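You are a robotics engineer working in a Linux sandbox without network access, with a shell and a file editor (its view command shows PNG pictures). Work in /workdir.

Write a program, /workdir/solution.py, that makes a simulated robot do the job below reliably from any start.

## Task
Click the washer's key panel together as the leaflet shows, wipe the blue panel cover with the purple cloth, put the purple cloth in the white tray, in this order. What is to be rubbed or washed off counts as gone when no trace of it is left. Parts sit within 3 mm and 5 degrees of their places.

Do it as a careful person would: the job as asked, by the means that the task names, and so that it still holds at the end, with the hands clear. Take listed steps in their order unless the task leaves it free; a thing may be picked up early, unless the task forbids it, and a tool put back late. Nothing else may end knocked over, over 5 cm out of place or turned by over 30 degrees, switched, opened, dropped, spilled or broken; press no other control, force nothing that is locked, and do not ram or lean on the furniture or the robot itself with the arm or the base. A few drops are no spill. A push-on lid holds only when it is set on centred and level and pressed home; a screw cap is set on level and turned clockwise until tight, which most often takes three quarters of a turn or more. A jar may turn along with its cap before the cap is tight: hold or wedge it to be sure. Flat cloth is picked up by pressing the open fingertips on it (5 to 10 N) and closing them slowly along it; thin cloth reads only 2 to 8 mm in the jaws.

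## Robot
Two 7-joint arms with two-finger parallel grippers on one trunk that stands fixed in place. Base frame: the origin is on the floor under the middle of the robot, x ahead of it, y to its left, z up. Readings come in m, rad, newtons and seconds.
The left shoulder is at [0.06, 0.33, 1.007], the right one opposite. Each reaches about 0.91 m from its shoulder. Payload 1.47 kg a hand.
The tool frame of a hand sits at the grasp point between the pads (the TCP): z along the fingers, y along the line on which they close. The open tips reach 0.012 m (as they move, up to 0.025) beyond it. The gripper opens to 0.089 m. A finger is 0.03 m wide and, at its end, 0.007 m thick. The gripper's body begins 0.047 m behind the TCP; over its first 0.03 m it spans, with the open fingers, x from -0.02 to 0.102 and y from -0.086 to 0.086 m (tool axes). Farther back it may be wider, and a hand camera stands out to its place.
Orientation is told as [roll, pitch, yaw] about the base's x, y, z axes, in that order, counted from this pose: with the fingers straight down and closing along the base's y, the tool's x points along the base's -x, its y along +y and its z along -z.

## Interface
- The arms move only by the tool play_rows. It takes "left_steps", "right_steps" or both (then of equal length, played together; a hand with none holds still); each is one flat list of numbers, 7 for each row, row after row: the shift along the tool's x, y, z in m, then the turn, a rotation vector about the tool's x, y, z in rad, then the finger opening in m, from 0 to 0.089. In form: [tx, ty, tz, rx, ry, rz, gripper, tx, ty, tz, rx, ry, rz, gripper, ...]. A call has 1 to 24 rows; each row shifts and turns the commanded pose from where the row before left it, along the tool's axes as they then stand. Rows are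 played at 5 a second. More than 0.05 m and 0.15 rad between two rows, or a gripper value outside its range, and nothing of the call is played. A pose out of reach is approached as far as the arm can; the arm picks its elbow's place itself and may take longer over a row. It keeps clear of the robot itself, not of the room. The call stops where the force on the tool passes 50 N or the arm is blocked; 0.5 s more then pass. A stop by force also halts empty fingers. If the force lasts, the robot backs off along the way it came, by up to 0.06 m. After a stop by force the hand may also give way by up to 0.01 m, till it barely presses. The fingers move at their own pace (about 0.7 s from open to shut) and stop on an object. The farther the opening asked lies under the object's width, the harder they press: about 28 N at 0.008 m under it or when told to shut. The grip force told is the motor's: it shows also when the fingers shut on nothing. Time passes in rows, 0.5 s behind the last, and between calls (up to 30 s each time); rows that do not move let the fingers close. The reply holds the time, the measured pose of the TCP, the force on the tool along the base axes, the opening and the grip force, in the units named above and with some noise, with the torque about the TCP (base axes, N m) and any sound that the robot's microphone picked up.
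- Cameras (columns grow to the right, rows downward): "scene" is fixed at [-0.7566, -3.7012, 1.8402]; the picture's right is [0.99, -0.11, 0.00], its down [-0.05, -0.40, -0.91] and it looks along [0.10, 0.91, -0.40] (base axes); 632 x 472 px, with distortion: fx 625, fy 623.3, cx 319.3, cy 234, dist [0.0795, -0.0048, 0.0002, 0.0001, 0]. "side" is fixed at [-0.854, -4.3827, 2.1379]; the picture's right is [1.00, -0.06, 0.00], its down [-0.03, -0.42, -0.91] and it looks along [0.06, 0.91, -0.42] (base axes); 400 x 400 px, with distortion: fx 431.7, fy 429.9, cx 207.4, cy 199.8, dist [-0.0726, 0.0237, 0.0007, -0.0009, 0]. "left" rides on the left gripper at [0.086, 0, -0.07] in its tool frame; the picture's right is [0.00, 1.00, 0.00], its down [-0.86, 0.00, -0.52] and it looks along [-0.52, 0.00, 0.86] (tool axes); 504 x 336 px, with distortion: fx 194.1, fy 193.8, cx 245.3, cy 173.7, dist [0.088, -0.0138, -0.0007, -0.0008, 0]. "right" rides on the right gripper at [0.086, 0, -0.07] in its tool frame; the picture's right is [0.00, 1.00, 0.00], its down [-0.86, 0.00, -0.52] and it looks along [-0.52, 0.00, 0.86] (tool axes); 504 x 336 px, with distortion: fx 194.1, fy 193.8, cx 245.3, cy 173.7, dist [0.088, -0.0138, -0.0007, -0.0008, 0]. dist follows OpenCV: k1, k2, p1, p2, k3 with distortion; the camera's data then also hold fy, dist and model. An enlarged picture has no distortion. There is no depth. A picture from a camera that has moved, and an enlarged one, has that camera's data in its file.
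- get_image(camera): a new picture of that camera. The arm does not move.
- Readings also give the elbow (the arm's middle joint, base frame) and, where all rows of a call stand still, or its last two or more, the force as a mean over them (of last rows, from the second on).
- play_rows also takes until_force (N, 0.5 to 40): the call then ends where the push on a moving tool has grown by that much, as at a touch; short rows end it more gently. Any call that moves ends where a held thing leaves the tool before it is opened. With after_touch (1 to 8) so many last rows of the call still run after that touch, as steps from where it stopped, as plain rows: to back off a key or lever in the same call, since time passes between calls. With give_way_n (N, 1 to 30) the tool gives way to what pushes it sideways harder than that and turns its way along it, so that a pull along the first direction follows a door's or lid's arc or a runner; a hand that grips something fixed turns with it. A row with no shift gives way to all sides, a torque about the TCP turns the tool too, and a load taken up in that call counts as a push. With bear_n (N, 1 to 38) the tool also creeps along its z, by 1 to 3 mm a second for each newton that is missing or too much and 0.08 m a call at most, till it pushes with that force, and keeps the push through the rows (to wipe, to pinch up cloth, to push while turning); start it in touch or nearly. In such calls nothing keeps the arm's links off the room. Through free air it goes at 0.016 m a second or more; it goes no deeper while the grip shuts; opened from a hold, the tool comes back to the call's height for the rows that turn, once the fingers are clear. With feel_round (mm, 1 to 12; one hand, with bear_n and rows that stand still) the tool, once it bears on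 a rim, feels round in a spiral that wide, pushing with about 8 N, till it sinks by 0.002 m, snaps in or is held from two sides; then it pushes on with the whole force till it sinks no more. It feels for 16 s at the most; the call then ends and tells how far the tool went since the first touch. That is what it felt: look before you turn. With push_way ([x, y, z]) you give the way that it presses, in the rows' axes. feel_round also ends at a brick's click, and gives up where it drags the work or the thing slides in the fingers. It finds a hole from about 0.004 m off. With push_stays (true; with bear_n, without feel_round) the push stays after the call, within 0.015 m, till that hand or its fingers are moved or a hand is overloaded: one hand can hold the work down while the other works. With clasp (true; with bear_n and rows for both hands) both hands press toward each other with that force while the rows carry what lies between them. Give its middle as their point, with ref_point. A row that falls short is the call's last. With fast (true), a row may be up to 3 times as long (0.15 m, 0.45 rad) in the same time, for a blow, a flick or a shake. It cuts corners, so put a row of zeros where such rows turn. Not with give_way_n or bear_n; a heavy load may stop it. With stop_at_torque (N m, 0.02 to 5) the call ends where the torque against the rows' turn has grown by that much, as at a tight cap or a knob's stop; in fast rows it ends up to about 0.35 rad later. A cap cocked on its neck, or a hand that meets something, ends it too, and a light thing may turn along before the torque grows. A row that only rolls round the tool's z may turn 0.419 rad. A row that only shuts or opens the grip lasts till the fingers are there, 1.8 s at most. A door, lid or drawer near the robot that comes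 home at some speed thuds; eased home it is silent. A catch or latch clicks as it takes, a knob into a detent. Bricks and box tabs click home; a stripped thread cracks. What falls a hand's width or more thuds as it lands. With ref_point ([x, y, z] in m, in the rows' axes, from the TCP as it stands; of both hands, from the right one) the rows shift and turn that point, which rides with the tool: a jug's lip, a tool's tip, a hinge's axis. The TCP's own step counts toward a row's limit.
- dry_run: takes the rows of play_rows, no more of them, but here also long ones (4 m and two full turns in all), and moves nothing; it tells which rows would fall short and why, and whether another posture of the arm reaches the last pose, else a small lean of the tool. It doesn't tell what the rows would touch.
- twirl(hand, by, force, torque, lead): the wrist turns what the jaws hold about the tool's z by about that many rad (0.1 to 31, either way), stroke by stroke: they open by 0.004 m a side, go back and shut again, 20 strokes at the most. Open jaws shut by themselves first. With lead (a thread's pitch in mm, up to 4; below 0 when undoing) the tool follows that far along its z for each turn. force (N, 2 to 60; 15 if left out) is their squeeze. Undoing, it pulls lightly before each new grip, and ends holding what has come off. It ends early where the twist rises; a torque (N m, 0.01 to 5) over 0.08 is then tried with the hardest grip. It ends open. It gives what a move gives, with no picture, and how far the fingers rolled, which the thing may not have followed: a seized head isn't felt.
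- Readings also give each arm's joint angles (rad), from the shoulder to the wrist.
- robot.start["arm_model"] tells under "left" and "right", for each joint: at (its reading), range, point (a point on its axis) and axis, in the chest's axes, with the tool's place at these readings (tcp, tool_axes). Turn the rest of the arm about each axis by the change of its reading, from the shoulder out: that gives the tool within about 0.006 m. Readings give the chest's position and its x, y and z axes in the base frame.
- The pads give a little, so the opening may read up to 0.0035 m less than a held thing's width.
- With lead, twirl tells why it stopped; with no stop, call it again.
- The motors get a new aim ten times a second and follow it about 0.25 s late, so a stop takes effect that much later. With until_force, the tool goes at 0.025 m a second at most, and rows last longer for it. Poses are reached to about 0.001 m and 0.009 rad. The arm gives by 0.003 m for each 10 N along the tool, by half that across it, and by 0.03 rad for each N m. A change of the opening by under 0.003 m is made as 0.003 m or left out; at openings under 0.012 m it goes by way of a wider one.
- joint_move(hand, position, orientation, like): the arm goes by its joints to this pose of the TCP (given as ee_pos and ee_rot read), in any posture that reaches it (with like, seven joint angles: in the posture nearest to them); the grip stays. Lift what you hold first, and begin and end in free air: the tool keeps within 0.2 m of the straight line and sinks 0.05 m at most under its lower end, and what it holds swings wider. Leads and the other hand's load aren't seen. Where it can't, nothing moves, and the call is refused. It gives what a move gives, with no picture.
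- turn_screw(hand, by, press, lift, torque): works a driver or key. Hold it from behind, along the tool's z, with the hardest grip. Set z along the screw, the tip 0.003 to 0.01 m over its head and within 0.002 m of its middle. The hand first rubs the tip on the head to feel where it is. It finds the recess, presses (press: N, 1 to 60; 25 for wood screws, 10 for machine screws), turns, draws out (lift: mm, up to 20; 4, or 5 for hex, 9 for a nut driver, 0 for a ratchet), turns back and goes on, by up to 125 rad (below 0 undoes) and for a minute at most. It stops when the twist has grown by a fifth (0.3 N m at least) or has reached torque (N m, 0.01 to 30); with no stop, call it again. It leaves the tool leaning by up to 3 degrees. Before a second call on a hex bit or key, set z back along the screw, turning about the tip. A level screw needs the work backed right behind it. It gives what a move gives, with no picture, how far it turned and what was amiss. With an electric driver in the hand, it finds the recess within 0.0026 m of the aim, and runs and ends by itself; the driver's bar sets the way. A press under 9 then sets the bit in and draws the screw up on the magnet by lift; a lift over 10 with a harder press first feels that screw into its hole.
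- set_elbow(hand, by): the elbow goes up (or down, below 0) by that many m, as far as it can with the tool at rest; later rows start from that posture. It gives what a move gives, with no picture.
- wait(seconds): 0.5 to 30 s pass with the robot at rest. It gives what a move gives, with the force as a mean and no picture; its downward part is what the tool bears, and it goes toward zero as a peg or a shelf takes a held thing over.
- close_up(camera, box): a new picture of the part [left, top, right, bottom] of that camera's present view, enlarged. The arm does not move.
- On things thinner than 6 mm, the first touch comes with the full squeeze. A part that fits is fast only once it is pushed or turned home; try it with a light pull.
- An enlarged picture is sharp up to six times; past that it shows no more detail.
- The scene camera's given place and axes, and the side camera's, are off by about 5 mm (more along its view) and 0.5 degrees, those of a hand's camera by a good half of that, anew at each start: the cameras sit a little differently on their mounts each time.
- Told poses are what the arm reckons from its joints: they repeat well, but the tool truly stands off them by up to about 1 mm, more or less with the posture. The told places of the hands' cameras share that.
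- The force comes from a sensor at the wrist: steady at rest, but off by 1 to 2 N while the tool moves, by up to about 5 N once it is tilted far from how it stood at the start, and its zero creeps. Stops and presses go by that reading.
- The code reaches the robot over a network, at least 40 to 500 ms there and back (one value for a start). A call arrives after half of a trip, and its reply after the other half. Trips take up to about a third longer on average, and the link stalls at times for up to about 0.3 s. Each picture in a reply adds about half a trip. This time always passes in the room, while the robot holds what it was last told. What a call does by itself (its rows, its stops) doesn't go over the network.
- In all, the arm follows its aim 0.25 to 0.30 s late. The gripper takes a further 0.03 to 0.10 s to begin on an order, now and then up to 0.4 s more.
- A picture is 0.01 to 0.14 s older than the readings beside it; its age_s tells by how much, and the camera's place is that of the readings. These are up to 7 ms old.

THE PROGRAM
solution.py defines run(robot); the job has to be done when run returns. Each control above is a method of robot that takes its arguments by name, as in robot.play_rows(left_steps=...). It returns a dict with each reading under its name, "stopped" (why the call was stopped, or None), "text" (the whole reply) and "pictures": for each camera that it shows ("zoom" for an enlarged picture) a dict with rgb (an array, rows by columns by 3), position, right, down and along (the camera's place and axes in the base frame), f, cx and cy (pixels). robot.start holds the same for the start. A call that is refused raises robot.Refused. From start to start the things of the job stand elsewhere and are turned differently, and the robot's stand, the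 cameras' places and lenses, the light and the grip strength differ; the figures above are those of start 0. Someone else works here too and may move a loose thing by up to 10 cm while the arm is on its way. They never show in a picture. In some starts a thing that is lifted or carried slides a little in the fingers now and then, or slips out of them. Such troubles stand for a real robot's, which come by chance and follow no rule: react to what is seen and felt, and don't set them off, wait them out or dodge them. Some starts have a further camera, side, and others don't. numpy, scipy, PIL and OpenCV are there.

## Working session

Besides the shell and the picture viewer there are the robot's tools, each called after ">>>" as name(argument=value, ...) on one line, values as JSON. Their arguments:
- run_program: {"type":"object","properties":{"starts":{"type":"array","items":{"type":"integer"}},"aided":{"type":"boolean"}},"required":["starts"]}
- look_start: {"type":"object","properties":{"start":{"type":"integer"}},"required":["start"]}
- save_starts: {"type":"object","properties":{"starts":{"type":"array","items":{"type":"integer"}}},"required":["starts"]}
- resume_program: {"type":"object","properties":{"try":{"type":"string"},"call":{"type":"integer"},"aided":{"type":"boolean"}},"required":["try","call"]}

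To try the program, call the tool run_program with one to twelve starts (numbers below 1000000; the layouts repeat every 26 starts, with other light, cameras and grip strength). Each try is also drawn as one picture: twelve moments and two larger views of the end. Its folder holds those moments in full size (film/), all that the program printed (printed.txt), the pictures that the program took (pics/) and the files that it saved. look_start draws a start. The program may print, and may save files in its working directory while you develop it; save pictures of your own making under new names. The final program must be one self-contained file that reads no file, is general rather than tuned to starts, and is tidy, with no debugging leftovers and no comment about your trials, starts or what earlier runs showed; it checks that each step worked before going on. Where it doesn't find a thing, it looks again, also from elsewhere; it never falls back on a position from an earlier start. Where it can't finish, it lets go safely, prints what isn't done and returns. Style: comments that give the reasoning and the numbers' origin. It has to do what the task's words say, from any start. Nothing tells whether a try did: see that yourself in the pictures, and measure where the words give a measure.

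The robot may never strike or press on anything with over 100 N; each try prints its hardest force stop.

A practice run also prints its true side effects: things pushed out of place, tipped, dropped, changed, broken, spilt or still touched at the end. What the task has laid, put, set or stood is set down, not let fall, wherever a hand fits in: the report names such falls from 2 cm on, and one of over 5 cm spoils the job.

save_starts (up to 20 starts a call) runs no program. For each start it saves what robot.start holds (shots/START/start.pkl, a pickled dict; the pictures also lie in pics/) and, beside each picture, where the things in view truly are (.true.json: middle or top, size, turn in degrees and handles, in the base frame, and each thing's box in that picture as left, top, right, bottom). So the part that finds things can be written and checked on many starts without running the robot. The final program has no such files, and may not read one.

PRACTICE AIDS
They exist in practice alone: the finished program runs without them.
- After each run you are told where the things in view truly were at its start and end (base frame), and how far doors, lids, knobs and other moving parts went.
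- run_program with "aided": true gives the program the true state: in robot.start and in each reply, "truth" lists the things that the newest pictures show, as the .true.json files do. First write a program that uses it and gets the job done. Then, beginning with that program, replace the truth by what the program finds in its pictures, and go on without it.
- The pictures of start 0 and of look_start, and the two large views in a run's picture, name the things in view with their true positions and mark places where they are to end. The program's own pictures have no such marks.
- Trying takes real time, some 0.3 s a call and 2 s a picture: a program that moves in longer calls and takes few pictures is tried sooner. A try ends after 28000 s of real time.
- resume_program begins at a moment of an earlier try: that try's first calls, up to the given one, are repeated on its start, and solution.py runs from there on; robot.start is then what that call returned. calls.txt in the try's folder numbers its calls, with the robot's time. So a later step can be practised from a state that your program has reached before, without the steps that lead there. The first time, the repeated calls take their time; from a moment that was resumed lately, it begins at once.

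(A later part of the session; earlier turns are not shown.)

```bash
cd /workdir && cat src/c_parts.py src/e_find.py
```

```text
# --------------------------------------------------------------------------------- the parts
# Sizes and colours were measured in close pictures of the parts. Hues are angles in the plane of
# log(red/green) and log(blue/green); strengths allow for glare, which halves them.

class Part:
    """size: (u, v, w); face: w of the surface that shows the colour; details: the places worth
    enlarging; width: what the jaws read when they hold it; top: a flat place to press on."""

    def __init__(self, name, size, face, colour, shapes, details=(), width=0, top=None):
        self.name, self.size, self.face, self.colour = name, size, face, colour
        self.shapes, self.details, self.width, self.top = shapes, details, width * MM, top
        self.round = size[0] == size[1]

    def beyond(self, u, v):
        """How far places lie outside its outline."""
        if self.round:
            return np.hypot(u, v) - self.size[0] / 2
        return np.maximum(abs(u) - self.size[0] / 2, abs(v) - self.size[1] / 2)


def orange(colours):
    """The display's digits."""
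    return hue_like(colours, 303, 14, 0.15)


KEYS = (10, 40, 70, 100, 133, 165)   # u of the six switches and of the holes over them
PINS = ((-172, 0), (149, 12.5))
RELAY = -22.8                        # u of the relay, the one tall block on the board
HEADER = -105                        # u of the header and of the window over it

SHELL = Part(
    "beige shell", (374, 50, 24), 20, lambda c: hue_like(c, 280, 22, 0.12),
    [Shape("light", rectangle(0, 0, 374, 50, 24)), Shape("dark", rectangle(0, 0, 368, 44, 24))]
    + [Shape("light", circle(u, v, 6, 21.3)) for u, v in PINS],
    details=[rectangle(u, 0, 90, 64, 24) for u in (-155, 155)])

BOARD_BUT_RELAY = (
    [Shape("green", rectangle(0, 0, 360, 38, 0), rectangle(0, 0, 360, 38, 1.6)),
     Shape("not green", rectangle(HEADER, 5, 40, 6, 1.6), rectangle(HEADER, 5, 40, 6, 5),
           rectangle(HEADER, 5, 37.6, 3.6, 6.2))]
    + [Shape("not green", circle(u, v, 7.2, 1.6)) for u, v in PINS]
    + [Shape("light", rectangle(u, 0, 12.1, 12.1, 7.4)) for u in KEYS])

BOARD = Part(
    "green circuit board", (360, 38, 15), 2, lambda c: hue_like(c, 210, 18, 0.25),
    BOARD_BUT_RELAY
    + [Shape("not green", rectangle(RELAY, 0, 21.8, 21.8, 1.6), rectangle(RELAY, 0, 21.8, 21.8, 14.6))],
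    width=22, top=(RELAY, 0, 14.6))

DIGITS = ([Shape("not blue", np.array([(-6.9, -6.7, 12), (2.1, -6.7, 12), (-2.4, 5.6, 12)]) * MM)]
          + [Shape("blue", rectangle(u, v, 10.5, 6.05, 12))
             for u in (-34.25, -18.7, 14.05, 31.45) for v in (-3.9, 3.85)])

DISPLAY = Part(
    "black display", (100, 28, 12), 12,
    lambda c: np.maximum(ramp(c[..., 0], -0.3, -0.5) * ramp(norm(c[..., 1:], axis=-1), 0.2, 0.1), orange(c)),
    [Shape("any", rectangle(0, 0, 100, 28, 0), rectangle(0, 0, 100, 28, 12))] + DIGITS,
    details=[rectangle(0, 0, 120, 50, 12)], width=28, top=(0, 0, 12))

# The two other ways in which the display may come to rest after a fall.
DISPLAY_UPSIDE_DOWN = Part(
    "upturned display", DISPLAY.size, 12, DISPLAY.colour,
    [DISPLAY.shapes[0], Shape("dark", rectangle(0, 5, 41, 7, 12))],   # its socket
    DISPLAY.details, width=28, top=DISPLAY.top)
DISPLAY_ON_EDGE = Part(
    "display on its edge", (100, 12, 28), 28, DISPLAY.colour,
    [Shape("any", rectangle(0, 0, 100, 12, 0), rectangle(0, 0, 100, 12, 28))],
    details=[rectangle(0, 0, 120, 60, 14)], width=12)

COVER = Part(
    "blue cover", (381, 57, 14), 14, lambda c: hue_like(c, 142, 20, 0.11),
    [Shape("blue", rectangle(0, 0, 381, 57, 14))]
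    + [Shape("dark or not blue", circle(u, 0, 21, 14)) for u in KEYS],
    details=[rectangle(90, 0, 215, 75, 14)], width=57, top=(-12, 0, 14))

# The caps differ only in colour.
CAP = Part(
    "cap", (20, 20, 20), 17, None,
    [Shape("any", circle(0, 0, 18.8, 0), circle(0, 0, 20, 0.8), circle(0, 0, 20, 18.2),
           circle(0, 0, 19.2, 18.7), circle(0, 0, 6, 20)),
     Shape("any", circle(0, 0, 19.7, 18.4))],
    details=[rectangle(0, 0, 50, 50, 10)], width=19.5)
CAP_MIDDLE = (0, 0, 10)
SILVER, RED, GREEN = (
    Part(name, CAP.size, CAP.face, colour, CAP.shapes, CAP.details)
    for name, colour in (("silver cap", lambda c: pale_like(c, 0.115)),
                         ("red cap", lambda c: hue_like(c, 355, 18, 0.4)),
                         ("green cap", lambda c: hue_like(c, 215, 18, 0.35))))
CAPS = (SILVER, SILVER, SILVER, SILVER, RED, GREEN)   # hole by hole, as the leaflet shows them

TRAY = Part(
    "white tray", (235, 180, 30), 30, lambda c: pale_like(c, -0.06),
    [Shape("any", rectangle(0, 0, 235, 180, 30))])

CLOTH = Part("purple cloth", (180, 90, 6), 6, lambda c: hue_like(c, 67, 22, 0.25), [])


# ---------------------------------------------------------------------------- finding the parts

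# How far a pose may be off (mm along u, v, w; degrees about them).
LEVEL = (10, 10, 2, 0.2, 0.2, 3)
ANYHOW = (10, 10, 10, 4, 4, 4)
# Points of the table that a hand looks at from 0.32 m, one after the other, till it finds a
# thing. Each picture takes in about 0.75 m by 0.4 m; y counts outward on that hand's side.
SURVEYS = {"left": ((0.62, 0.08), (0.72, 0.26), (0.62, -0.1), (0.76, 0.05), (0.56, 0.28)),
           "right": ((0.63, 0.23), (0.66, 0.0), (0.75, 0.2), (0.6, 0.42), (0.56, -0.12))}


def survey(hand):
    for x, y in SURVEYS[hand.side]:
        hand.travel(hand.view_of(np.array([x, y * hand.outward, hand.table]), 0.32))
        shot = hand.look()[0]
        if not hand.tint.any():
            plan = Plan(shot, hand.table)
            hand.tint = shot.tint = np.median(plan.colours[plan.seen], 0)   # most of it is table
        yield shot


def on_digits(display, shot):
    """The display's dark patch takes in its side and its shadow: a line through the orange digits
    places it better, and keeps the fit from taking one row of their strokes for the next."""
    for half_width in (17, 12):
        places = grid(np.arange(-50, 51), np.arange(-half_width, half_width + 1), 12)
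        points = display.carry(places * MM)
        weight = (orange(shot.colours(points)) * shot.sees(points)).ravel()
        if weight.sum() < 100:   # the strokes cover some 450 square mm
            return None
        u, v, _ = places.reshape(-1, 3).T
        slope, offset = np.polyfit(u, v, 1, w=np.sqrt(weight))
        display = display.moved(np.average(u, weights=weight), offset).turned(UP * slope)
    return display


def sight(part, shot, base, count=2):
    """Rough poses of a part that may lie flat at some height, best first."""
    places = Plan(shot, base + part.face * MM).matches(part, count + 4)
    poses = [pose.moved(w=-part.face) for score, pose in places if score > 0.3]
    if part is DISPLAY:   # shadows are as dark, so patches with digits go first
        poses = [pose for pose in (on_digits(patch, shot) for patch in poses) if pose] or poses
    return poses[:count]


def both_ways(pose):
    return pose, pose.turned(UP * np.pi)


def refine(part, start, shots, table):
    """Fit a part from a rough pose. A narrow thing is taken to lie level if that explains the
    edges about as well, since its roll is the least certain."""
    fit = Fit(part.shapes, start, shots, ANYHOW, (8, 5, 3, 1.5, 0.8))
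    if fit.share > 0.3 and fit.pose.slant < 15 * DEG:
        face = fit.pose.at(w=part.face)
        height = face[2] - part.face * MM
        start = Pose.flat(*face[:2], table if abs(height - table) < 5 * MM else height, fit.pose.yaw)
        level = Fit(part.shapes, start, shots, LEVEL, (3, 1.5, 0.8))
        if level.count > 0.94 * fit.count:
            level.pose = level.pose.levelled()
            return level
    return fit


def search(part, shots, table, best=None):
    """The best fit of a part anywhere in the pictures: on the table, on the jig, on the shell;
    level, else leaning to either side, or shifted by one key along its row."""
    for roll, shift in ((0, 0), (22, 0), (-22, 0), (0, 31), (0, -31)):
        for height in (0, 12, 24, 36):
            for rough in sight(part, shots[0], table + height * MM):
                for start in both_ways(rough.turned([roll * DEG, 0, 0], (0, 0, part.face)).moved(shift)):
                    fit = refine(part, start, shots, table)
                    if best is None or (fit.sure, fit.count) > (best.sure, best.count):
                        best = fit
            if best and best.sure and not best.lost:
                return best
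    return best


def find(hand, part, stance, guess=None):
    """Measure a part from close by: from stance(pose), and from 50 mm nearer the robot, since
    it takes two views to tell how high it lies and how it leans.

    If it is not where it was last seen, look round the table for it, and come close again.
    """
    def leads():
        if guess:
            yield guess
        for shot in survey(hand):
            fit = search(part, [shot], hand.table)
            if fit and fit.share > 0.4:
                yield fit.pose

    for lead in leads():
        for _ in range(3):
            views = [view for view in (stance(lead), hand.view_of(lead.t, 0.2)) if hand.spare_reach(view) > 0]
            if not views:
                break
            shots = []
            for back in (0.05, 0):
                hand.travel(views[0].shifted((-back, 0, 0)))
                shots = hand.look_at(part, lead) + shots
            fit = refine(part, lead, shots, hand.table)
            if fit.lost or fit.share < 0.72:
                fit = search(part, shots, hand.table, fit)
            if fit.share < 0.4 or fit.pose.at(w=part.size[2] / 2)[2] < hand.table:
                break
            if fit.sure and fit.pose.near(lead, 12 * MM) and abs(wrap(fit.pose.yaw - lead.yaw)) < 8 * DEG:
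                return fit.pose
            lead = fit.pose
    raise Trouble(f"the {part.name} is not to be found within the {hand.side} hand's reach")


def from_above(hand, part, distance):
    return lambda pose: hand.view_of(pose.at(w=part.size[2]), distance)


def calibrate(hand, guess):
    """Find the camera's true place on the hand (it is told up to 8 mm wrong) and the table's
    height, from five views of the cover: its outline and six holes fix its pose well.
    Returns that pose; guess is where the other hand has seen it, if it has."""
    fits = (search(COVER, [shot], hand.table, guess and refine(COVER, guess, [shot], hand.table))
            for shot in survey(hand))
    cover = next((fit.pose for fit in fits if fit and fit.share > 0.5), None)
    if not cover:
        raise Trouble("the blue cover is not to be seen")
    spot = 60 if hand.side == "left" else 130   # among the holes, toward this arm
    hand.mount, sightings = Pose(), []
    for heading, tilt in ((-80, 31), (-40, 1), (0, 21), (40, 1), (80, 31)):
        view = hand.view_of(cover.at(spot, 0, 14), 0.2, heading, tilt)
        if hand.spare_reach(view) > 0:
            hand.travel(view)
            shots = hand.look_at(COVER, cover)
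            fit = Fit(COVER.shapes, cover, shots, ANYHOW, (10, 6, 3, 1.5, 0.8))
            if fit.lost or not fit.sure:
                fit = Fit(COVER.shapes, search(COVER, shots, hand.table, fit).pose, shots, ANYHOW, (1.5, 0.8))
            if fit.sure:
                sightings.append((shots[0].told, fit))
                cover = fit.pose
    if len(sightings) < 4:
        raise Trouble("the cover was not seen from enough sides")
    mount, cover, miss = camera_mount(sightings)
    if miss > 5:
        raise Trouble("the views of the cover do not agree")
    hand.mount, hand.table = mount, cover.t[2]
    return cover.levelled()


def find_in_hand(hand, shapes, grip, shots, reaches):
    """Correct how the held part sits. Between the pads it can only slide, or turn about the line
    on which they close; if it is not where it was, those ways are tried."""
    across = np.abs(grip.R[:, 1]).round()
    along = np.cross(across, UP)
    slack = np.r_[4 - 3 * across, 1.2 + 2 * across]
    expected, best = hand.holding(), None
    changes = [(a, b, c) for a in (0, -4, 4, -9, 9) for b in (0, -3, -7, 3) for c in (0, -4, 4)]
    for tip, drop, slide in sorted(changes, key=norm):
        start = expected.turned(across * tip * DEG, grip.point).moved(*(drop * UP + slide * along))
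        fit = Fit(shapes, start, shots, slack, reaches, grip.point)
        if best is None or fit.share > best.share:
            best = fit
        if best.sure and best.share > 0.68:
            break
    if not best.sure:
        raise Trouble(f"the {hand.part.name} is not seen in the fingers as it should be")
    hand.held = hand.pose.inverse() @ best.pose


def other_end(cap):
    return cap.turned([np.pi, 0, 0], CAP_MIDDLE)


def shows_socket(shot, cap):
    """Whether the end that should be the dome has the socket: a spot 5.5 mm across that is darker
    than what lies round it on nearly all sides. A socket scores over 0.4, a dome under 0.1."""
    steps = np.arange(-5, 5.1, 0.5)
    centres = grid(steps, steps, 0).reshape(-1, 1, 3) * MM

    def ring(diameter):   # in the cap's brightest colour, where glare matters least
        light, red, blue = np.moveaxis(shot.colours(cap.carry(centres + circle(0, 0, diameter, 20))), -1, 0)
        return light - (red + blue) / 3 + np.maximum(np.maximum(red, blue), 0)

    return np.percentile(ring(9) - ring(4), 20, axis=1).max() > 0.22


def look_at_end(hand, cap):
    """Look at an end of a lying cap from 140 mm beyond it, with the cap in the upper half of the
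    picture, where no finger hides it. Returns the cap with that end up, and the picture."""
    ways = []
    for end in (cap, other_end(cap)):
        eye = end.at(w=160) + 0.19 * UP
        for heading, tilt in product((0, 45, -45, 90, -90), (31, 16, 46, 1)):
            R = attitude(heading * DEG, tilt * DEG)
            view = Pose(R, eye - R @ CAMERA.t)
            right, down, ahead = (view @ CAMERA).place_of(end.t)
            if abs(right) < 0.9 * ahead and -0.65 * ahead < down < 0.05 * ahead:
                ways.append((end, view))
    end, view = max(ways, key=lambda way: hand.ease(way[1]))
    hand.travel(view)
    shot = hand.look_at(CAP, end)[1]
    return Fit(CAP.shapes[:1], end, [shot], (0.3, 3, 3, 8, 1, 0.05), (4, 2, 1.2, 0.6), CAP_MIDDLE).pose, shot


def measure_cap(hand, part, lead):
    """The pose of a cap that stands or lies near a lead, and the picture round it; or None.

    From above a lying cap is a square: it takes two views to tell which way it lies, and how high.
    """
    views = [CAP_GRIP.stance(Pose.flat(*lead.t, heading * DEG)) for heading in range(0, -91, -15)]
    view = max(views + [hand.view_of(lead.at(w=10), 0.19)], key=hand.ease)
    if hand.spare_reach(view) < 0:
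        return None
    shots = []
    for back in (0.06, 0):
        hand.travel(view.shifted(-back * unit(view.R[:, 0] * [1, 1, 0])))
        wide, shot = hand.look_at(part, lead)
        shots.append(shot)
    fits = []
    for height in (0, 12, -12):   # the jig's ledge is 12 mm high
        for start in sorted(sight(part, shot, lead.t[2] + height * MM), key=lambda cap: norm(cap.t - lead.t))[:1]:
            lying = [start.turned(UP * yaw * DEG).turned([0, np.pi / 2, 0], CAP_MIDDLE) for yaw in range(0, 360, 30)]
            fits += [Fit(part.shapes[:1], pose, shots, slack, (4, 2, 1.2, 0.6), CAP_MIDDLE) for pose, slack in
                     [(start, (5, 5, 2, 0.05, 0.05, 0.05))] + [(pose, (2, 5, 5, 20, 3, 0.05)) for pose in lying]]
        if any(fit.share > 0.85 for fit in fits):
            break
    fit = max(fits, key=lambda fit: fit.closeness, default=None)
    if not fit or fit.share < 0.6:
        return None
    cap = fit.pose
    if cap.slant > 45 * DEG:
        cap, shot = look_at_end(hand, cap)
    return other_end(cap) if shows_socket(shot, cap) else cap, wide


def find_cloth(hand, guess=None):
    """A plan from above the cloth, and for each cell how far it lies inside the cloth."""
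    def purple(shot):
        plan = Plan(shot, hand.table + 0.01)
        mask = ((CLOTH.colour(plan.colours) > 0.5) & plan.seen).astype(np.uint8)
        _, labels, stats, _ = cv2.connectedComponentsWithStats(cv2.morphologyEx(mask, cv2.MORPH_CLOSE, disc(5)))
        areas = stats[:, cv2.CC_STAT_AREA] * (np.arange(len(stats)) > 0)
        mask = (labels == np.argmax(areas)) & (areas.max() > 300)   # crumpled, it still covers 1000 cells
        return plan, cv2.distanceTransform(mask.astype(np.uint8), cv2.DIST_L2, 5) * plan.CELL

    def leads():
        if guess is not None:
            yield guess
        for shot in survey(hand):
            plan, depth = purple(shot)
            if depth.any():
                yield plan.points[depth > 0].mean(0)

    for lead in leads():
        hand.travel(hand.view_of(np.minimum(lead, (0.88, WORKSPACE - 0.11, 1)), 0.27))
        plan, depth = purple(hand.look()[0])
        if depth.any():
            return plan, depth
    raise Trouble("the purple cloth is not to be found")


def smudges_on(cover, shot):
    """(u, v) of the light smudges between the cover's end and its lettering; None if hidden.

    A smudge is some 5 mm across, hardly coloured, and 0.5 to 0.8 lighter than what lies round it.
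    The digits are orange, reflections are broader, and the window's rim is narrower.
    """
    places = grid(np.arange(-186, -48, 0.5), np.arange(-16, 22, 0.5), 14)
    points = cover.carry(places * MM)
    colours = shot.colours(points)
    if ((CLOTH.colour(colours) > 0.5) | ~shot.sees(points)).mean() > 0.02:
        return None
    light, red, blue = np.moveaxis(colours, -1, 0)
    grey = (light - 0.9 * np.maximum(abs(red - blue) - 0.1, 0)).astype(np.float32)
    small, broad = (cv2.morphologyEx(grey, cv2.MORPH_OPEN, disc(size)) for size in (5, 23))
    return places[small - broad > 0.2][:, :2]
```

```bash
cd /workdir && cat src/a_geometry.py src/b_vision.py
```

```text
"""Click the washer's key panel together, wipe its cover, and lay the cloth in the tray.

The leaflet's order: circuit board on the shell's two pins, display on the board's header,
cover on the shell, four silver caps in the first four holes, then red (POWER) and green (START).

Only the hand cameras are used. A part is first found by its colour, then measured by fitting
a model of its edges. Each hand measures its own targets, so that the small errors of its arm
cancel between the thing it holds and the place where that thing goes.

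Poses are in metres in the base frame. Figures on a part are in millimetres in its own frame:
u along it (from the display's end to the keys' end), v across it, w up from its underside.
"""
from itertools import chain, product

import cv2
import numpy as np
from scipy.optimize import least_squares
from scipy.spatial import ConvexHull
from scipy.spatial.transform import Rotation

MM = 0.001
DEG = np.pi / 180
UP = np.array([0.0, 0.0, 1.0])
norm = np.linalg.norm


class Trouble(Exception):
    """A step cannot be finished; the text says why."""


# ---------------------------------------------------------------------------------- geometry

def turn(vector):
    return Rotation.from_rotvec(vector).as_matrix()


def turn_of(matrix):
    return Rotation.from_matrix(matrix).as_rotvec()


def unit(vector):
    return vector / norm(vector, axis=-1, keepdims=True)


def wrap(angle):
    return (angle + np.pi) % (2 * np.pi) - np.pi


class Pose:
    """A frame: axes R and origin t."""

    def __init__(self, R=np.eye(3), t=(0, 0, 0)):
        self.R, self.t = np.array(R, float), np.array(t, float)

    @staticmethod
    def flat(x, y, z, yaw=0.0):
        return Pose(turn(UP * yaw), (x, y, z))

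    def __matmul__(self, other):
        return Pose(self.R @ other.R, self.t + self.R @ other.t)

    def inverse(self):
        return Pose(self.R.T, -self.R.T @ self.t)

    def carry(self, points):
        return points @ self.R.T + self.t

    def at(self, u=0, v=0, w=0):
        return self.carry(np.array([u, v, w]) * MM)

    def moved(self, u=0, v=0, w=0):
        return Pose(self.R, self.at(u, v, w))

    def shifted(self, step):
        return Pose(self.R, self.t + step)

    def turned(self, vector, pivot=(0, 0, 0)):
        """Turned about its own axes through one of its points."""
        R = self.R @ turn(vector)
        return Pose(R, self.at(*pivot) - R @ np.array(pivot) * MM)

    def levelled(self):
        return Pose.flat(*self.t, self.yaw)

    def place_of(self, point):
        """(u, v, w) of a point of the base frame."""
        return (point - self.t) @ self.R / MM

    def near(self, other, distance, angle=np.pi):
        return norm(self.t - other.t) <= distance and norm(turn_of(self.R.T @ other.R)) <= angle

    @property
    def yaw(self):
        return np.arctan2(self.R[1, 0], self.R[0, 0])

    @property
    def slant(self):
        return np.arccos(np.clip(self.R[2, 2], -1, 1))


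# ------------------------------------------------------------------------- the gripper's shape

FINGERS_DOWN = np.diag([1.0, -1.0, -1.0])   # with the camera on the far side of the fingers
CAMERA = Pose(turn(turn_of([[0, -0.856, -0.517], [1, 0, 0], [0, -0.517, 0.856]])), (0.086, 0, -0.07))
WIDE_OPEN = 0.089


def attitude(heading=0.0, tilt=0.0, lean=0.0):
    """Tool axes: the camera's side faces the heading, and the fingers tilt toward it.

    The tilt is about the line on which the fingers close, so the pads stay upright. At 31
    degrees the camera looks straight down. A lean tips the pads too and only serves reach.
    """
    return Rotation.from_euler("ZYX", [heading, -tilt, lean]).as_matrix() @ FINGERS_DOWN


def angles_of(R):
    return Rotation.from_matrix(R @ FINGERS_DOWN).as_euler("ZYX") * [1, -1, 1]


def blend(start, goal, share):
    """A tool pose on the way. Heading, tilt and lean change evenly, so it never turns round the back."""
    angles = (1 - share) * angles_of(start.R) + share * angles_of(goal.R)
    return Pose(attitude(*angles), (1 - share) * start.t + share * goal.t)


def tip_reach(gap):
    """How far the tips stand beyond the TCP: they swing on 55 mm links, from 12 to 25 mm."""
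    return np.sqrt(0.055 ** 2 - (gap / 2 - 0.0089) ** 2) - 0.030


def fingers_at(point, R, gap):
    """Tool pose that puts the lowest edge of the tilted, 30 mm wide fingers at a point."""
    side = 0.015 * np.clip(-R[2, 0] / 0.05, -1, 1)
    return Pose(R, point - R @ [side, 0, tip_reach(gap)])


# Balls (x, y, z, radius) round the fingers, the gripper's body, the camera and the wrist.
BULK = np.array([(0, y, z, 0.03) for y, z in ((0.035, 0), (-0.035, 0), (0.06, -0.06), (-0.06, -0.06))]
                + [(0.08, 0, -0.075, 0.035), (0, 0, -0.247, 0.05)])
WORKSPACE = 0.53    # how far to the left the hand may go: there the table ends at a wall


def side_room(tool):
    return WORKSPACE - (tool.carry(BULK[:, :3])[:, 1] + BULK[:, 3]).max()


def camera_over(point, distance, heading=0.0, tilt=31 * DEG):
    """Tool pose from which the camera looks at a point."""
    R = attitude(heading, tilt)
    return Pose(R, point - R @ (CAMERA.t + distance * CAMERA.R[:, 2]))


# ---------------------------------------------------------------------------------- pictures

class Shot:
    """One picture of a hand camera, with the camera's corrected pose."""

    def __init__(self, picture, gap, mount, tint):
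        self.rgb = picture["rgb"].astype(np.float32)
        self.focal = np.array([picture["f"], picture.get("fy", picture["f"])])
        self.centre = np.array([picture["cx"], picture["cy"]])
        self.lens = np.array(picture.get("dist", np.zeros(5)), float)
        axes = np.column_stack([picture["right"], picture["down"], picture["along"]])
        self.told = Pose(turn(turn_of(axes)), picture["position"])
        self.pose = self.told @ mount
        self.tint = tint
        self.channels = {"any": self.rgb}
        # The fingers and the gripper's body hide part of the view: keep their outlines.
        tip = tip_reach(gap)
        profile = ((-1, 1), (9, 1), (-1, -60), (22, -30), (40, -45), (45, -60))
        bodies = [[(x, side * (gap / 2 + y * MM), tip + z * MM) for x in (-0.016, 0.016) for y, z in profile]
                  for side in (1, -1)]
        bodies.append([(x, y, z) for x in (-0.02, 0.025) for y in (-0.1, 0.1) for z in (-0.044, -0.06)])
        self.hidden = []
        for body in bodies:
            q = (CAMERA @ mount).inverse().carry(np.array(body))
            self.hidden.append(ConvexHull(q[:, :2] / q[:, 2:]).equations)

    def rays(self, points):
        q = (points - self.pose.t) @ self.pose.R
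        return q[..., :2] / np.maximum(q[..., 2:], 1e-3), q[..., 2]

    def project(self, points):
        x, y = np.moveaxis(self.rays(points)[0], -1, 0)
        k1, k2, p1, p2, _ = self.lens
        r2 = np.minimum(x * x + y * y, 3.5)   # beyond the picture's corner the lens formula folds back
        k = 1 + k1 * r2 + k2 * r2 * r2
        bent = np.stack([x * k + 2 * p1 * x * y + p2 * (r2 + 2 * x * x),
                         y * k + p1 * (r2 + 2 * y * y) + 2 * p2 * x * y], -1)
        return bent * self.focal + self.centre

    def sees(self, points, margin=0.0):
        rays, depth = self.rays(points)
        pixels = self.project(points)
        seen = (depth > 0.02) & ((pixels > 4) & (pixels < np.array(self.rgb.shape[1::-1]) - 5)).all(-1)
        for outline in self.hidden:
            seen &= (rays @ outline[:, :2].T + outline[:, 2]).max(-1) > margin / np.maximum(depth, 0.02)
        return seen

    def channel(self, name):
        if name not in self.channels:
            self.channels[name] = self.rgb @ np.array(CONTRASTS[name], np.float32)
        return self.channels[name]

    def colours(self, points):
        """Brightness, red and blue of a grid of points: logarithms, relative to the grey table.

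        Ratios to the table take out the colour cast and the exposure of each camera.
        """
        pixels = self.project(points).astype(np.float32)
        soft = cv2.GaussianBlur(self.rgb, (0, 0), 0.6)
        r, g, b = np.moveaxis(np.log(cv2.remap(soft, pixels[..., 0], pixels[..., 1], cv2.INTER_LINEAR) + 8), -1, 0)
        return np.stack([(r + g + b) / 3, r - g, b - g], -1) - self.tint


# Mixes of red, green and blue in which a shape is brighter than what lies round it.
CONTRASTS = {"light": (1 / 3, 1 / 3, 1 / 3), "dark": (-1 / 3, -1 / 3, -1 / 3),
             "green": (-0.5, 1, -0.5), "not green": (0.5, -1, 0.5),
             "blue": (-1, 0, 1), "not blue": (1, 0, -1), "dark or not blue": (0.7, 0, -1)}


# -------------------------------------------------------------------- measuring by the edges

def rectangle(u, v, length, width, w):
    return np.array([(u + a * length / 2, v + b * width / 2, w)
                     for a, b in ((-1, -1), (1, -1), (1, 1), (-1, 1))]) * MM


def circle(u, v, diameter, w):
    a = np.arange(32) * np.pi / 16
    return np.column_stack([u + diameter / 2 * np.cos(a), v + diameter / 2 * np.sin(a), w + 0 * a]) * MM


def grid(us, vs, w):
    """Places (u, v, w), in rows and columns."""
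    return np.stack(np.meshgrid(us, vs, [w]), -1)[:, :, 0]


class Shape:
    """One outline on a part: a flat loop, or the silhouette of the body spanned by several."""

    def __init__(self, contrast, *loops):
        self.contrast, self.solid, self.corners = contrast, len(loops) > 1, np.vstack(loops)
        self.length = np.ptp(self.corners[:, 0])

    def outline(self, eye):
        """Evenly spaced points of the outline as seen from a point, with its direction there."""
        corners = self.corners
        if self.solid:
            axis = unit(np.clip(eye, corners.min(0), corners.max(0)) - eye + 1e-9)
            across = unit(np.cross(axis, [0.31, 0.83, 0.46]))
            rays = corners - eye
            seen = np.column_stack([rays @ across, rays @ np.cross(across, axis)])
            corners = corners[ConvexHull(seen / np.maximum(rays @ axis, 1e-6)[:, None]).vertices]
        sides = np.roll(corners, -1, 0) - corners
        ends = np.r_[0, np.cumsum(norm(sides, axis=1))]
        count = max(16, int(ends[-1] / (2 * MM if self.length > 0.05 else MM)))
        along = (np.arange(count) + 0.5) * ends[-1] / count
        i = np.searchsorted(ends, along) - 1
        return corners[i] + unit(sides[i]) * (along - ends[i])[:, None], unit(sides[i])


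def find_edges(shapes, pose, shot, reach, others=()):
    """For each visible outline point, the best edge of the picture within reach across it.
    What an enlarged picture from the same place shows is left to that: blur shifts fine edges."""
    sharper = [other for other in others if other.focal[0] > shot.focal[0] and other.pose.near(shot.pose, 5 * MM)]
    found = []
    eye = pose.inverse().carry(shot.pose.t)
    for number, shape in enumerate(shapes):
        points, directions = shape.outline(eye)
        seen = shot.sees(pose.carry(points), 0.7 * reach)
        for other in sharper:
            seen &= ~other.sees(pose.carry(points))
        if seen.sum() < 2:
            continue
        points, directions = points[seen], directions[seen]
        pixels = shot.project(pose.carry(points))
        along = unit(shot.project(pose.carry(points + 1e-4 * directions)) - pixels)
        across = np.column_stack([-along[:, 1], along[:, 0]])
        scale = shot.focal[0] / shot.rays(pose.carry(points))[1]
        span = np.maximum(reach * scale, 2.0)[:, None]
        half = int(min(np.ceil(2 * span.max()), 40))
        offsets = np.linspace(-1, 1, 2 * half + 1) * span
        image = shot.channel(shape.contrast)

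        def sample(offset):
            places = [(pixels[:, None] + across[:, None] * offset[..., None] + side * along[:, None])
                      .astype(np.float32) for side in (-1.5, 0, 1.5)]
            return np.mean([cv2.remap(image, q[..., 0], q[..., 1], cv2.INTER_CUBIC,
                                      borderMode=cv2.BORDER_REPLICATE) for q in places], 0)

        width = np.maximum(0.75, span / half)
        step = sample(offsets - width) - sample(offsets + width)
        if step.ndim == 3:
            step = np.sqrt((step ** 2).mean(-1))
        peak = (step[:, 1:-1] >= step[:, :-2]) & (step[:, 1:-1] >= step[:, 2:])
        merit = step[:, 1:-1] * np.exp(-0.5 * (offsets[:, 1:-1] / span) ** 2)
        row, best = np.arange(len(points)), np.argmax(np.where(peak, merit, -1e3), 1) + 1
        before, top, after = step[row, best - 1], step[row, best], step[row, best + 1]
        between = np.clip(0.5 * (before - after) / np.minimum(before - 2 * top + after, -1e-6), -1, 1)
        offset = offsets[row, best] + between * span[:, 0] / half
        strength = np.where(peak[row, best - 1] & (top > 3), top, 0)   # 3 grey levels: the grain
        # The two ends of a long outline count as features of their own.
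        end = np.sign(points[:, 0]) * (abs(directions[:, 1]) > 0.7) * (shape.length > 0.15)
        found.append((points, pixels + across * offset[:, None], across, scale, strength, 3 * number + end))
    return [np.concatenate(column) for column in zip(*found)]


class Fit:
    """The pose at which a part's outlines lie best on the edges of some pictures.

    slack: how far the pose may be off in u, v, w (mm) and about these axes through the pivot
    (degrees). reaches: how far (mm) edges are looked for, round after round.
    share: the part of the visible outline that ends up on an edge. A right pose has 0.7 to 1, a
    wrong one under 0.4, unless it is merely shifted along a row of like features; then an end
    and a feature of the row find no edges, and count as `lost` (one alone may just be hidden).
    closeness: like share, but to 0.15 mm; it ranks poses whose outlines differ only a little.
    """

    def __init__(self, shapes, start, shots, slack, reaches=(5, 3, 1.5, 0.8), pivot=(0, 0, 0)):
        self.pose, self.share, self.closeness, self.count, self.lost = start, 0.0, 0.0, 0, 0
        prior = np.diag((np.array(slack) * np.repeat([MM, DEG], 3)) ** -2)
        x = np.zeros(6)

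        def pose_of(change):
            return start.turned(change[3:], pivot).shifted(start.R @ change[:3])

        def misses(change):
            pose = pose_of(change)
            return np.concatenate([((shot.project(pose.carry(e[0])) - e[1]) * e[2]).sum(1) / e[3]
                                   for shot, e in edges])

        for reach in reaches:
            edges = [(shot, find_edges(shapes, pose_of(x), shot, reach * MM, shots)) for shot in shots]
            edges = [(shot, e) for shot, e in edges if e]
            if not edges:
                return
            scale, strength, feature = (np.concatenate([e[i] for _, e in edges]) for i in (3, 4, 5))
            noise = np.hypot(0.25 / scale, 0.05 * MM)   # a quarter pixel, and the model's own error
            for i, narrow in enumerate((0.6, 0.4, 0.3, 0.2, 0.2)):
                miss = misses(x)
                if i % 3 == 0:
                    slope = np.column_stack([(misses(x + 1e-5 * d) - miss) / 1e-5 for d in np.eye(6)])
                stray = miss / np.maximum(narrow * reach * MM, 1.5 * noise)
                weight = np.minimum(strength / 12, 1) / (2 * noise * (1 + stray ** 2)) ** 2
                self.information = slope.T @ (slope * weight[:, None])
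                x = x - np.linalg.solve(self.information + prior, slope.T @ (weight * miss) + prior @ x)
        miss = np.where(strength > 0, np.abs(misses(x)), 1)
        met = miss < np.maximum(0.4 * MM, 0.6 / scale)
        self.closeness = np.exp(-0.5 * (miss / (0.15 * MM)) ** 2).mean()
        self.pose, self.share, self.count = pose_of(x), met.mean(), int(met.sum())
        features = (met[feature == k] for k in set(feature))
        self.lost = sum(len(points) >= 14 and points.mean() < 0.3 for points in features)

    @property
    def sure(self):
        return self.share > 0.55 and self.lost < 2 and self.count >= 40


def camera_mount(sightings):
    """Where a camera really sits on its hand, from one thing at rest seen from several sides.

    sightings: (camera pose as told, Fit made with that pose). Returns the correction, the
    thing's pose, and the largest miss in units of what the fit and the arm (0.3 mm, 0.1
    degrees between postures) leave open.
    """
    weights = []
    for camera, seen in sightings:
        lever = np.eye(6)
        lever[:3, 3:] = np.cross(seen.pose.t - (camera @ CAMERA.inverse()).t, np.eye(3))
        axes = np.kron(np.eye(2), seen.pose.R)
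        spread = 9 * axes @ np.linalg.inv(seen.information + np.eye(6)) @ axes.T
        spread += lever @ np.diag(np.repeat([0.3 * MM, 0.1 * DEG], 3) ** 2) @ lever.T
        weights.append(np.linalg.cholesky(np.linalg.inv(spread)).T)

    def unpack(x):
        first = sightings[0][1].pose
        return Pose(turn(x[3:6]), x[:3]), Pose(turn(x[9:]) @ first.R, first.t + x[6:9])

    def misses(x):
        mount, thing = unpack(x)
        out = []
        for (camera, seen), weight in zip(sightings, weights):
            looks = camera @ (camera @ mount).inverse() @ thing
            out.append(weight @ np.r_[looks.t - seen.pose.t, turn_of(looks.R @ seen.pose.R.T)])
        return np.r_[np.concatenate(out), x[:3] / (5 * MM), x[3:6] / (0.6 * DEG)]   # the mount's stated error

    best = least_squares(misses, np.zeros(12), x_scale=1e-3)
    return (*unpack(best.x), np.abs(best.fun).max())


# ------------------------------------------------------------------------- finding by colour

def ramp(value, zero, one):
    return np.clip((value - zero) / (one - zero), 0, 1)


def disc(size):
    return cv2.getStructuringElement(cv2.MORPH_ELLIPSE, (size, size))


def hue_like(colours, hue, spread, least):
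    """1 where a colour has this hue (degrees in the red-blue plane) and at least this strength."""
    red, blue = colours[..., 1], colours[..., 2]
    off = wrap(np.arctan2(blue, red) - hue * DEG) / (spread * DEG)
    return np.exp(-off ** 4) * ramp(np.hypot(red, blue), 0.8 * least, 1.2 * least)


def pale_like(colours, blueness):
    """1 where a colour is light and only just bluer (below 0: warmer) than the table."""
    light, red, blue = np.moveaxis(colours, -1, 0)
    share = (blue - red) / blueness
    return ramp(share, 0.25, 0.6) * ramp(share, 2, 1.5) * ramp(light, -0.3, -0.1) * ramp(abs(red + blue), 0.12, 0.08)


class Plan:
    """A picture laid flat on a level plane, 2 mm to the cell, over all the table within reach."""

    CELL = 2 * MM

    def __init__(self, shot, height):
        x, y = np.meshgrid(np.arange(0.49, 1.06, self.CELL), np.arange(-0.56, 0.56, self.CELL), indexing="ij")
        self.shot, self.points = shot, np.stack([x, y, height + 0 * x], -1)
        self.seen = shot.sees(self.points, 2 * MM)
        self.colours = shot.colours(self.points)

    def cells(self, points):
        index = np.round((points[..., :2] - self.points[0, 0, :2]) / self.CELL).astype(int)
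        return tuple(np.moveaxis(np.clip(index, 0, np.array(self.seen.shape) - 1), -1, 0))

    def matches(self, part, count):
        """Likely places of a part, best first: its colour inside its outline, and none just outside.

        Unseen cells count neither way, so a part that is half hidden is still placed rightly.
        """
        vote = ((part.colour(self.colours) - 0.35) * self.seen).astype(np.float32)
        half = np.array(part.size[:2]) / 2
        reach = int((norm(half) + 10) * MM / self.CELL)
        x, y = np.mgrid[-reach:reach + 1, -reach:reach + 1] * self.CELL / MM
        yaws = [0.0] if part.round else np.arange(0, np.pi, 8 / half[0])   # the ends move 8 mm a step
        best, best_yaw = np.full(vote.shape, -1.0), np.zeros(vote.shape)
        for yaw in yaws:
            beyond = part.beyond(x * np.cos(yaw) + y * np.sin(yaw), y * np.cos(yaw) - x * np.sin(yaw))
            inside, outside = beyond < 0, (beyond > 2) & (beyond < 9)
            pattern = (inside / inside.sum() - 0.6 * outside / outside.sum()).astype(np.float32)
            score = cv2.filter2D(vote, -1, pattern, borderType=cv2.BORDER_CONSTANT)
            best_yaw[score > best] = yaw
            best = np.maximum(best, score)
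        places = []
        while len(places) < count and best.max() > 0.2:
            cell = np.unravel_index(np.argmax(best), best.shape)
            places.append((best[cell], Pose.flat(*self.points[cell], best_yaw[cell])))
            best[norm(self.points - self.points[cell], axis=-1) < max(2 * half[1], half[0]) * MM] = -1
        return places

    def room(self, part=None, pose=None):
        """For each cell, the distance to the nearest one that is not seen to be bare table.
        The part that is to be taken does not count, nor 8 mm round it for its sides and shadow."""
        soft = cv2.GaussianBlur(self.colours, (0, 0), 1)
        bare = self.seen & (norm(soft[..., 1:], axis=-1) < 0.05) & (soft[..., 0] > -0.5) & (soft[..., 0] < 0.35)
        if part:
            u, v, _ = np.moveaxis(pose.levelled().place_of(self.points), -1, 0)
            bare |= part.beyond(u, v) < 8
        bare = cv2.medianBlur(bare.astype(np.uint8), 3)
        return cv2.distanceTransform(bare, cv2.DIST_L2, 5) * self.CELL
```

```bash
cd /workdir && cat dev/debug.py dev/resume.py dev/ex28.py dev/edit.py dev/lg.sh dev/t35.py dev/stress.py dev/plan2.py dev/ends.py
```

```text
# ======================= development wrapper (not part of the final program) =======================
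import pickle, sys, os, builtins, traceback
np.set_printoptions(suppress=True, linewidth=200, precision=2)
_LOG = open('log.txt', 'w'); _STATE = dict(t=0, n=0, pic=0, truth=[], calls=0)
def log(*a): print(f"{_STATE['calls']:4d} {_STATE['t']:6.1f}", *a, file=_LOG, flush=True) if False else builtins.print(f"{_STATE['calls']:4d} {_STATE['t']:6.1f}", *a, file=_LOG, flush=True)
def print(*a): builtins.print(f"[{_STATE['t']:.0f}]", *a); log('#####', *a)
def show(p): return f"{(p.t*1000).round(1)} {np.degrees(Rotation.from_matrix(p.R).as_euler('xyz')).round(1)}"
def _caller(skip=('play', 'send', '_send', 'move', '_play', '_fit', '_look', 'look_at', '<genexpr>', '<listcomp>', 'wrapped')):
    f = sys._getframe(2); names = []
    while f and len(names) < 2:
        if f.f_code.co_name not in skip: names.append(f.f_code.co_name)
        f = f.f_back
    return '<'.join(names)
_read0 = Hand.read
def _read(self, r):
    _read0(self, r); _STATE['t'] = r['time']; self.reply = r
    if r.get('truth'): _STATE['truth'] = r['truth']
Hand.read = _read
_play0 = Hand.send
def _play(self, rows, **k):
    who = _caller()
    try: return _play0(self, rows, **k)
    finally:
        notes = [(l[:17] if 'as much as' in l else l[:260]) for l in self.reply['text'].split('\n') if not l.startswith(('left_', 'right_', 'chest', 'time', 'head pan')) and 'joints allow' not in l]
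        a = np.degrees(angles_of(self.pose.R)).round(1)
        log(f"{self.side[0].upper()} {who} n={len(rows)} p={(self.pose.t*1000).round(1)} a={a} d={((self.pose.t-self.aim.t)*1000).round(1)} gap={self.gap*1000:.1f} F={self.force} q={np.array(self.reply[self.side+'_joint angles']).round(1)} e={self.reply[self.side+'_elbow'][1]:.2f}", *notes)
Hand.send = _play
_look0 = Hand.look
os.makedirs('shots', exist_ok=True)
def _look(self, *regions):
    shots = _look0(self, *regions); _STATE['pic'] += 1
    for s in shots: s.number = _STATE['pic']
    pickle.dump(dict(pics=[s.picture for s in shots], gap=self.gap, mount=(self.mount.R, self.mount.t), tint=self.tint, table=self.table, side=self.side, who=_caller(),
                     tool=(self.pose.R, self.pose.t), held=(self.held.R, self.held.t), part=self.part and self.part.name), open(f"shots/{_STATE['pic']:03d}.pkl", 'wb'))
    log(f"PIC {_STATE['pic']} {self.side} {_caller()}", [s.rgb.shape[:2] for s in shots[1:]])
    return shots
Hand.look = _look
_shot0 = Shot.__init__
def _shot(self, picture, *a): _shot0(self, picture, *a); self.picture = picture
Shot.__init__ = _shot
_fit0 = Fit.__init__
def _fit(self, shapes, start, shots, *a, **k):
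    _fit0(self, shapes, start, shots, *a, **k)
    name = next((p.name for p in (SHELL, BOARD, DISPLAY, COVER, CAP, TRAY) if p.shapes is shapes), 'other').split()[-1]
    log(f"   fit {name} {_caller()} {show(self.pose)} moved {show(start.inverse() @ self.pose)} share {self.share:.2f} lost {self.lost} n {self.count}")
Fit.__init__ = _fit
_mount0 = camera_mount
def camera_mount(s):
    m, c, miss = _mount0(s); log('MOUNT', show(m), 'cover', show(c), 'miss', round(miss, 2), len(s)); return m, c, miss
class _Enough(Exception): pass
class _Counted:
    def __init__(s, robot): s._r = robot
    def __getattr__(s, n):
        v = getattr(s._r, n)
        if n in ('start', 'Refused') or not callable(v): return v
        def wrapped(**k):
            _STATE['calls'] += 1
            if _STATE['calls'] > _STATE.get('limit', 650): raise _Enough()
            return v(**k)
        return wrapped
_insist0 = Job.insist
def _insist(self, step, *a):
    r = _insist0(self, step, *a)
    pickle.dump({k: (lambda v: ('pose', v.R, v.t) if isinstance(v, Pose) else v)(v) for k, v in
                 {**{k: v for k, v in self.__dict__.items() if not isinstance(v, Hand) and k != 'robot'},
                  **{f'{h.side}.{k}': getattr(h, k) for h in (self.left, self.right) for k in ('mount', 'tint', 'table', 'opening')}}.items()}, open(f"state_{_STATE['calls']}.pkl", 'wb'))
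    return r
Job.insist = _insist
_run0 = run
def run(robot):
    try: _run0(_Counted(robot))
    except _Enough: print('CUT OFF by the development wrapper')

# ---- resuming (development only)
def restore(robot, path):
    robot = _Counted(robot)
    robot._r.start.setdefault('stopped', None)
    job = Job(robot)
    for k, v in pickle.load(open('/workdir/runs/' + path, 'rb')).items():
        v = Pose(v[1], v[2]) if isinstance(v, tuple) and v and isinstance(v[0], str) and v[0] == 'pose' else v
        o = job
        if '.' in k: side, k = k.split('.'); o = getattr(job, side)
        if k != 'robot': setattr(o, k, v)
    return job
def truth(word):
    return [(t.get('centre'), t.get('yaw'), t.get('tilt')) for t in _STATE['truth'] if word in t.get('name', '')]
D = [('fit_display',)]
CASES = {159.8: ('042_start66/state_90.pkl', D), 204.8: ('042_start69/state_74.pkl', D), 353.0: ('042_start70/state_77.pkl', D),
         244.4: ('042_start71/state_85.pkl', D), 541.9: ('042_start66/state_90.pkl', D)}
def run(robot):
    t = min(CASES, key=lambda t: abs(t - robot.start['time'])); path, steps = CASES[t]
    job = restore(robot, path); _STATE['limit'] = 300
    if t == 541.9: job.display = job.board.moved(HEADER, 0, 2)
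    try:
        for name, *args in steps:
            job.insist(getattr(job, name), *args); print('Done', name)
    except (Trouble, _Enough) as t: print('gave up', t)
def sub(p, *pairs):
    p = '/workdir/src/' + p + '.py'; s = open(p).read()
    for a, b in pairs:
        assert s.count(a) == 1, (p, s.count(a), a)
        s = s.replace(a, b)
    open(p, 'w').write(s)
def between(p, a, b, new):
    p = '/workdir/src/' + p + '.py'; s = open(p).read()
    i = s.index(a); j = s.index(b, i) if b else len(s)
    open(p, 'w').write(s[:i] + new + s[j:])
#!/bin/bash
# lg.sh RUN FROM TO [width]: the log between two robot times, fits of searches left out
awk -v a=$2 -v b=$3 '$2>=a && $2<=b' /workdir/runs/$1*/log.txt | grep -v "refine<search" | awk '/find_in_hand/{n++; if(n>3) next} !/find_in_hand/{n=0} {print}' | sed 's/  */ /g; s/\[ /[/g; s/ q=\[[^]]*\]//; s/ (right hand)//; s/ (left hand)//' | cut -c1-${4:-210}
exec(open('/workdir/dev/lib.py').read())
import re
class H(Hand):
    def __init__(s): s.shoulder = np.array([0.06, 0.33, 1.007]); s.table = 0.74
h = H()
def num(l, k): return np.array([float(x) for x in re.search(k + r'=\[([^]]*)\]', l).group(1).split()])
rows = []
for d in sorted(glob.glob('/workdir/runs/049_*') + glob.glob('/workdir/runs/053_*') + glob.glob('/workdir/runs/042_*')):
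    prev = None
    for l in open(d + '/log.txt'):
        w = l.split()
        if len(w) > 3 and w[2] == 'L' and ' e=' in l:
            cur = (int(w[0]), num(l, ' p') * MM, num(l, ' a') * DEG, num(l, ' q'), float(re.search(r' e=(\S+)', l).group(1)), w[3])
            if prev and 'park' not in prev[5] and int(w[4][2:]) > 6 and cur[0] - prev[0] < 5:
                path = [Pose(attitude(*(prev[2] + s * (cur[2] - prev[2]))), prev[1] + s * (cur[1] - prev[1])) for s in np.linspace(0, 1, 11)]
                b = [h.wrist_bend(p) for p in path]
                rows.append((cur[4], f"{d[-11:]} {w[1]} {cur[5]} e {prev[4]}->{cur[4]} q3 {prev[3][2]}->{cur[3][2]} q6 {prev[3][5]}->{cur[3][5]} a {(prev[2][:2]/DEG).round()}->{(cur[2][:2]/DEG).round()} p {cur[1].round(2)} bend {b[0]:.2f} min {min(b):.2f} end {b[-1]:.2f}", min(b), cur[4] - prev[4]))
            prev = cur
rows.sort(reverse=True)
for r in rows[:22]: print(r[1])
b = np.array([(r[2], r[0], r[3]) for r in rows])
for lo, hi in ((-9, -0.2), (-0.2, 0), (0, .1), (.1, .2), (.2, .3), (.3, .4), (.4, 9)):
    m = (b[:, 0] > lo) & (b[:, 0] <= hi)
    if m.any(): print(lo, hi, m.sum(), b[m, 1].max(), np.percentile(b[m, 1], 90).round(2), b[m, 2].max().round(2))

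# ---- staged drops (development only): open the fingers at a random row of a carrying move
import random as _random
_PLAN = {}
_send1 = Hand.send
def _send(self, rows, **k):
    key = self.part and (self.part.name.split()[-1] + ('R' if self.part is DISPLAY and self.side == 'right' else ''))
    if key and not k and not (key == 'cloth' and max(self.aim.t[2], (self.aim @ Pose(t=np.sum(rows, 0)[:3])).t[2]) < self.table + 0.088 and self.aim.t[1] < 0.28):
        _STATE.setdefault('rows', {}).setdefault(key, 0)
        moving = [i for i, r in enumerate(rows) if norm(r[:3]) > 1e-4]
        for i in moving:
            _STATE['rows'][key] += 1
            if _STATE['rows'][key] in _PLAN.get(key, ()):
                _send1(self, rows[:i + 1])
                _send1(self, [[0, 0, 0, 0, 0, 0, min(self.gap + (0.03 if key == 'cloth' else 0.007), 0.089)]] * 4)
                print('STAGED DROP', key, _STATE['rows'][key], show(self.pose))
                _send1(self, [[0, 0, 0, 0, 0, 0, 0]] * 4)
                self.stopped = 'the held thing left the tool'
                return
    _send1(self, rows, **k)
Hand.send = _send
_insist1 = Job.insist
def _insist2(self, step, *a):
    r = _insist1(self, step, *a)
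    log('ROWS', _STATE.get('rows')); return r
Job.insist = _insist2
def run(robot):
    rng = _random.Random(str(robot.start['left_ee_pos']))
    _PLAN.update(PLAN(rng)); print('plan', _PLAN); _STATE['limit'] = LIMIT
    try: _run0(_Counted(robot))
    except _Enough: print('CUT OFF by the development wrapper')
LIMIT = 1000
def PLAN(rng):
    some = lambda p, a, b: [rng.randint(a, b)] if rng.random() < p else []
    return dict(board=some(0.5, 3, 12), displayR=some(0.8, 3, 24), display=some(0.6, 3, 13), cover=some(0.5, 3, 15),
                cap=some(0.7, 3, 200), cloth=some(0.5, 2, 90))
"ends.py RUNPREFIX: for each start the last look at the caps, at the window and at the tray"
exec(open('/workdir/dev/lib.py').read())
import glob, re
ims, labels = [], []
for d in sorted(glob.glob(f'/workdir/runs/{sys.argv[1]}_start*'), key=lambda d: int(d.split('start')[1])):
    lines = [l for l in open(d + '/log.txt') if ' PIC ' in l]; run = os.path.basename(d)
    for word, k in (('caps_in_holes', 1), ('smudges', 1), ('find_cloth', 0)):
        n = [int(l.split('PIC')[1].split()[0]) for l in lines if word in l][-1]
        ims.append(draw(Pic(run, n).shots[k], k=1)); labels.append(f'{run[-7:]} {n}')
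sheet(ims, 6, 330, labels=labels)
```

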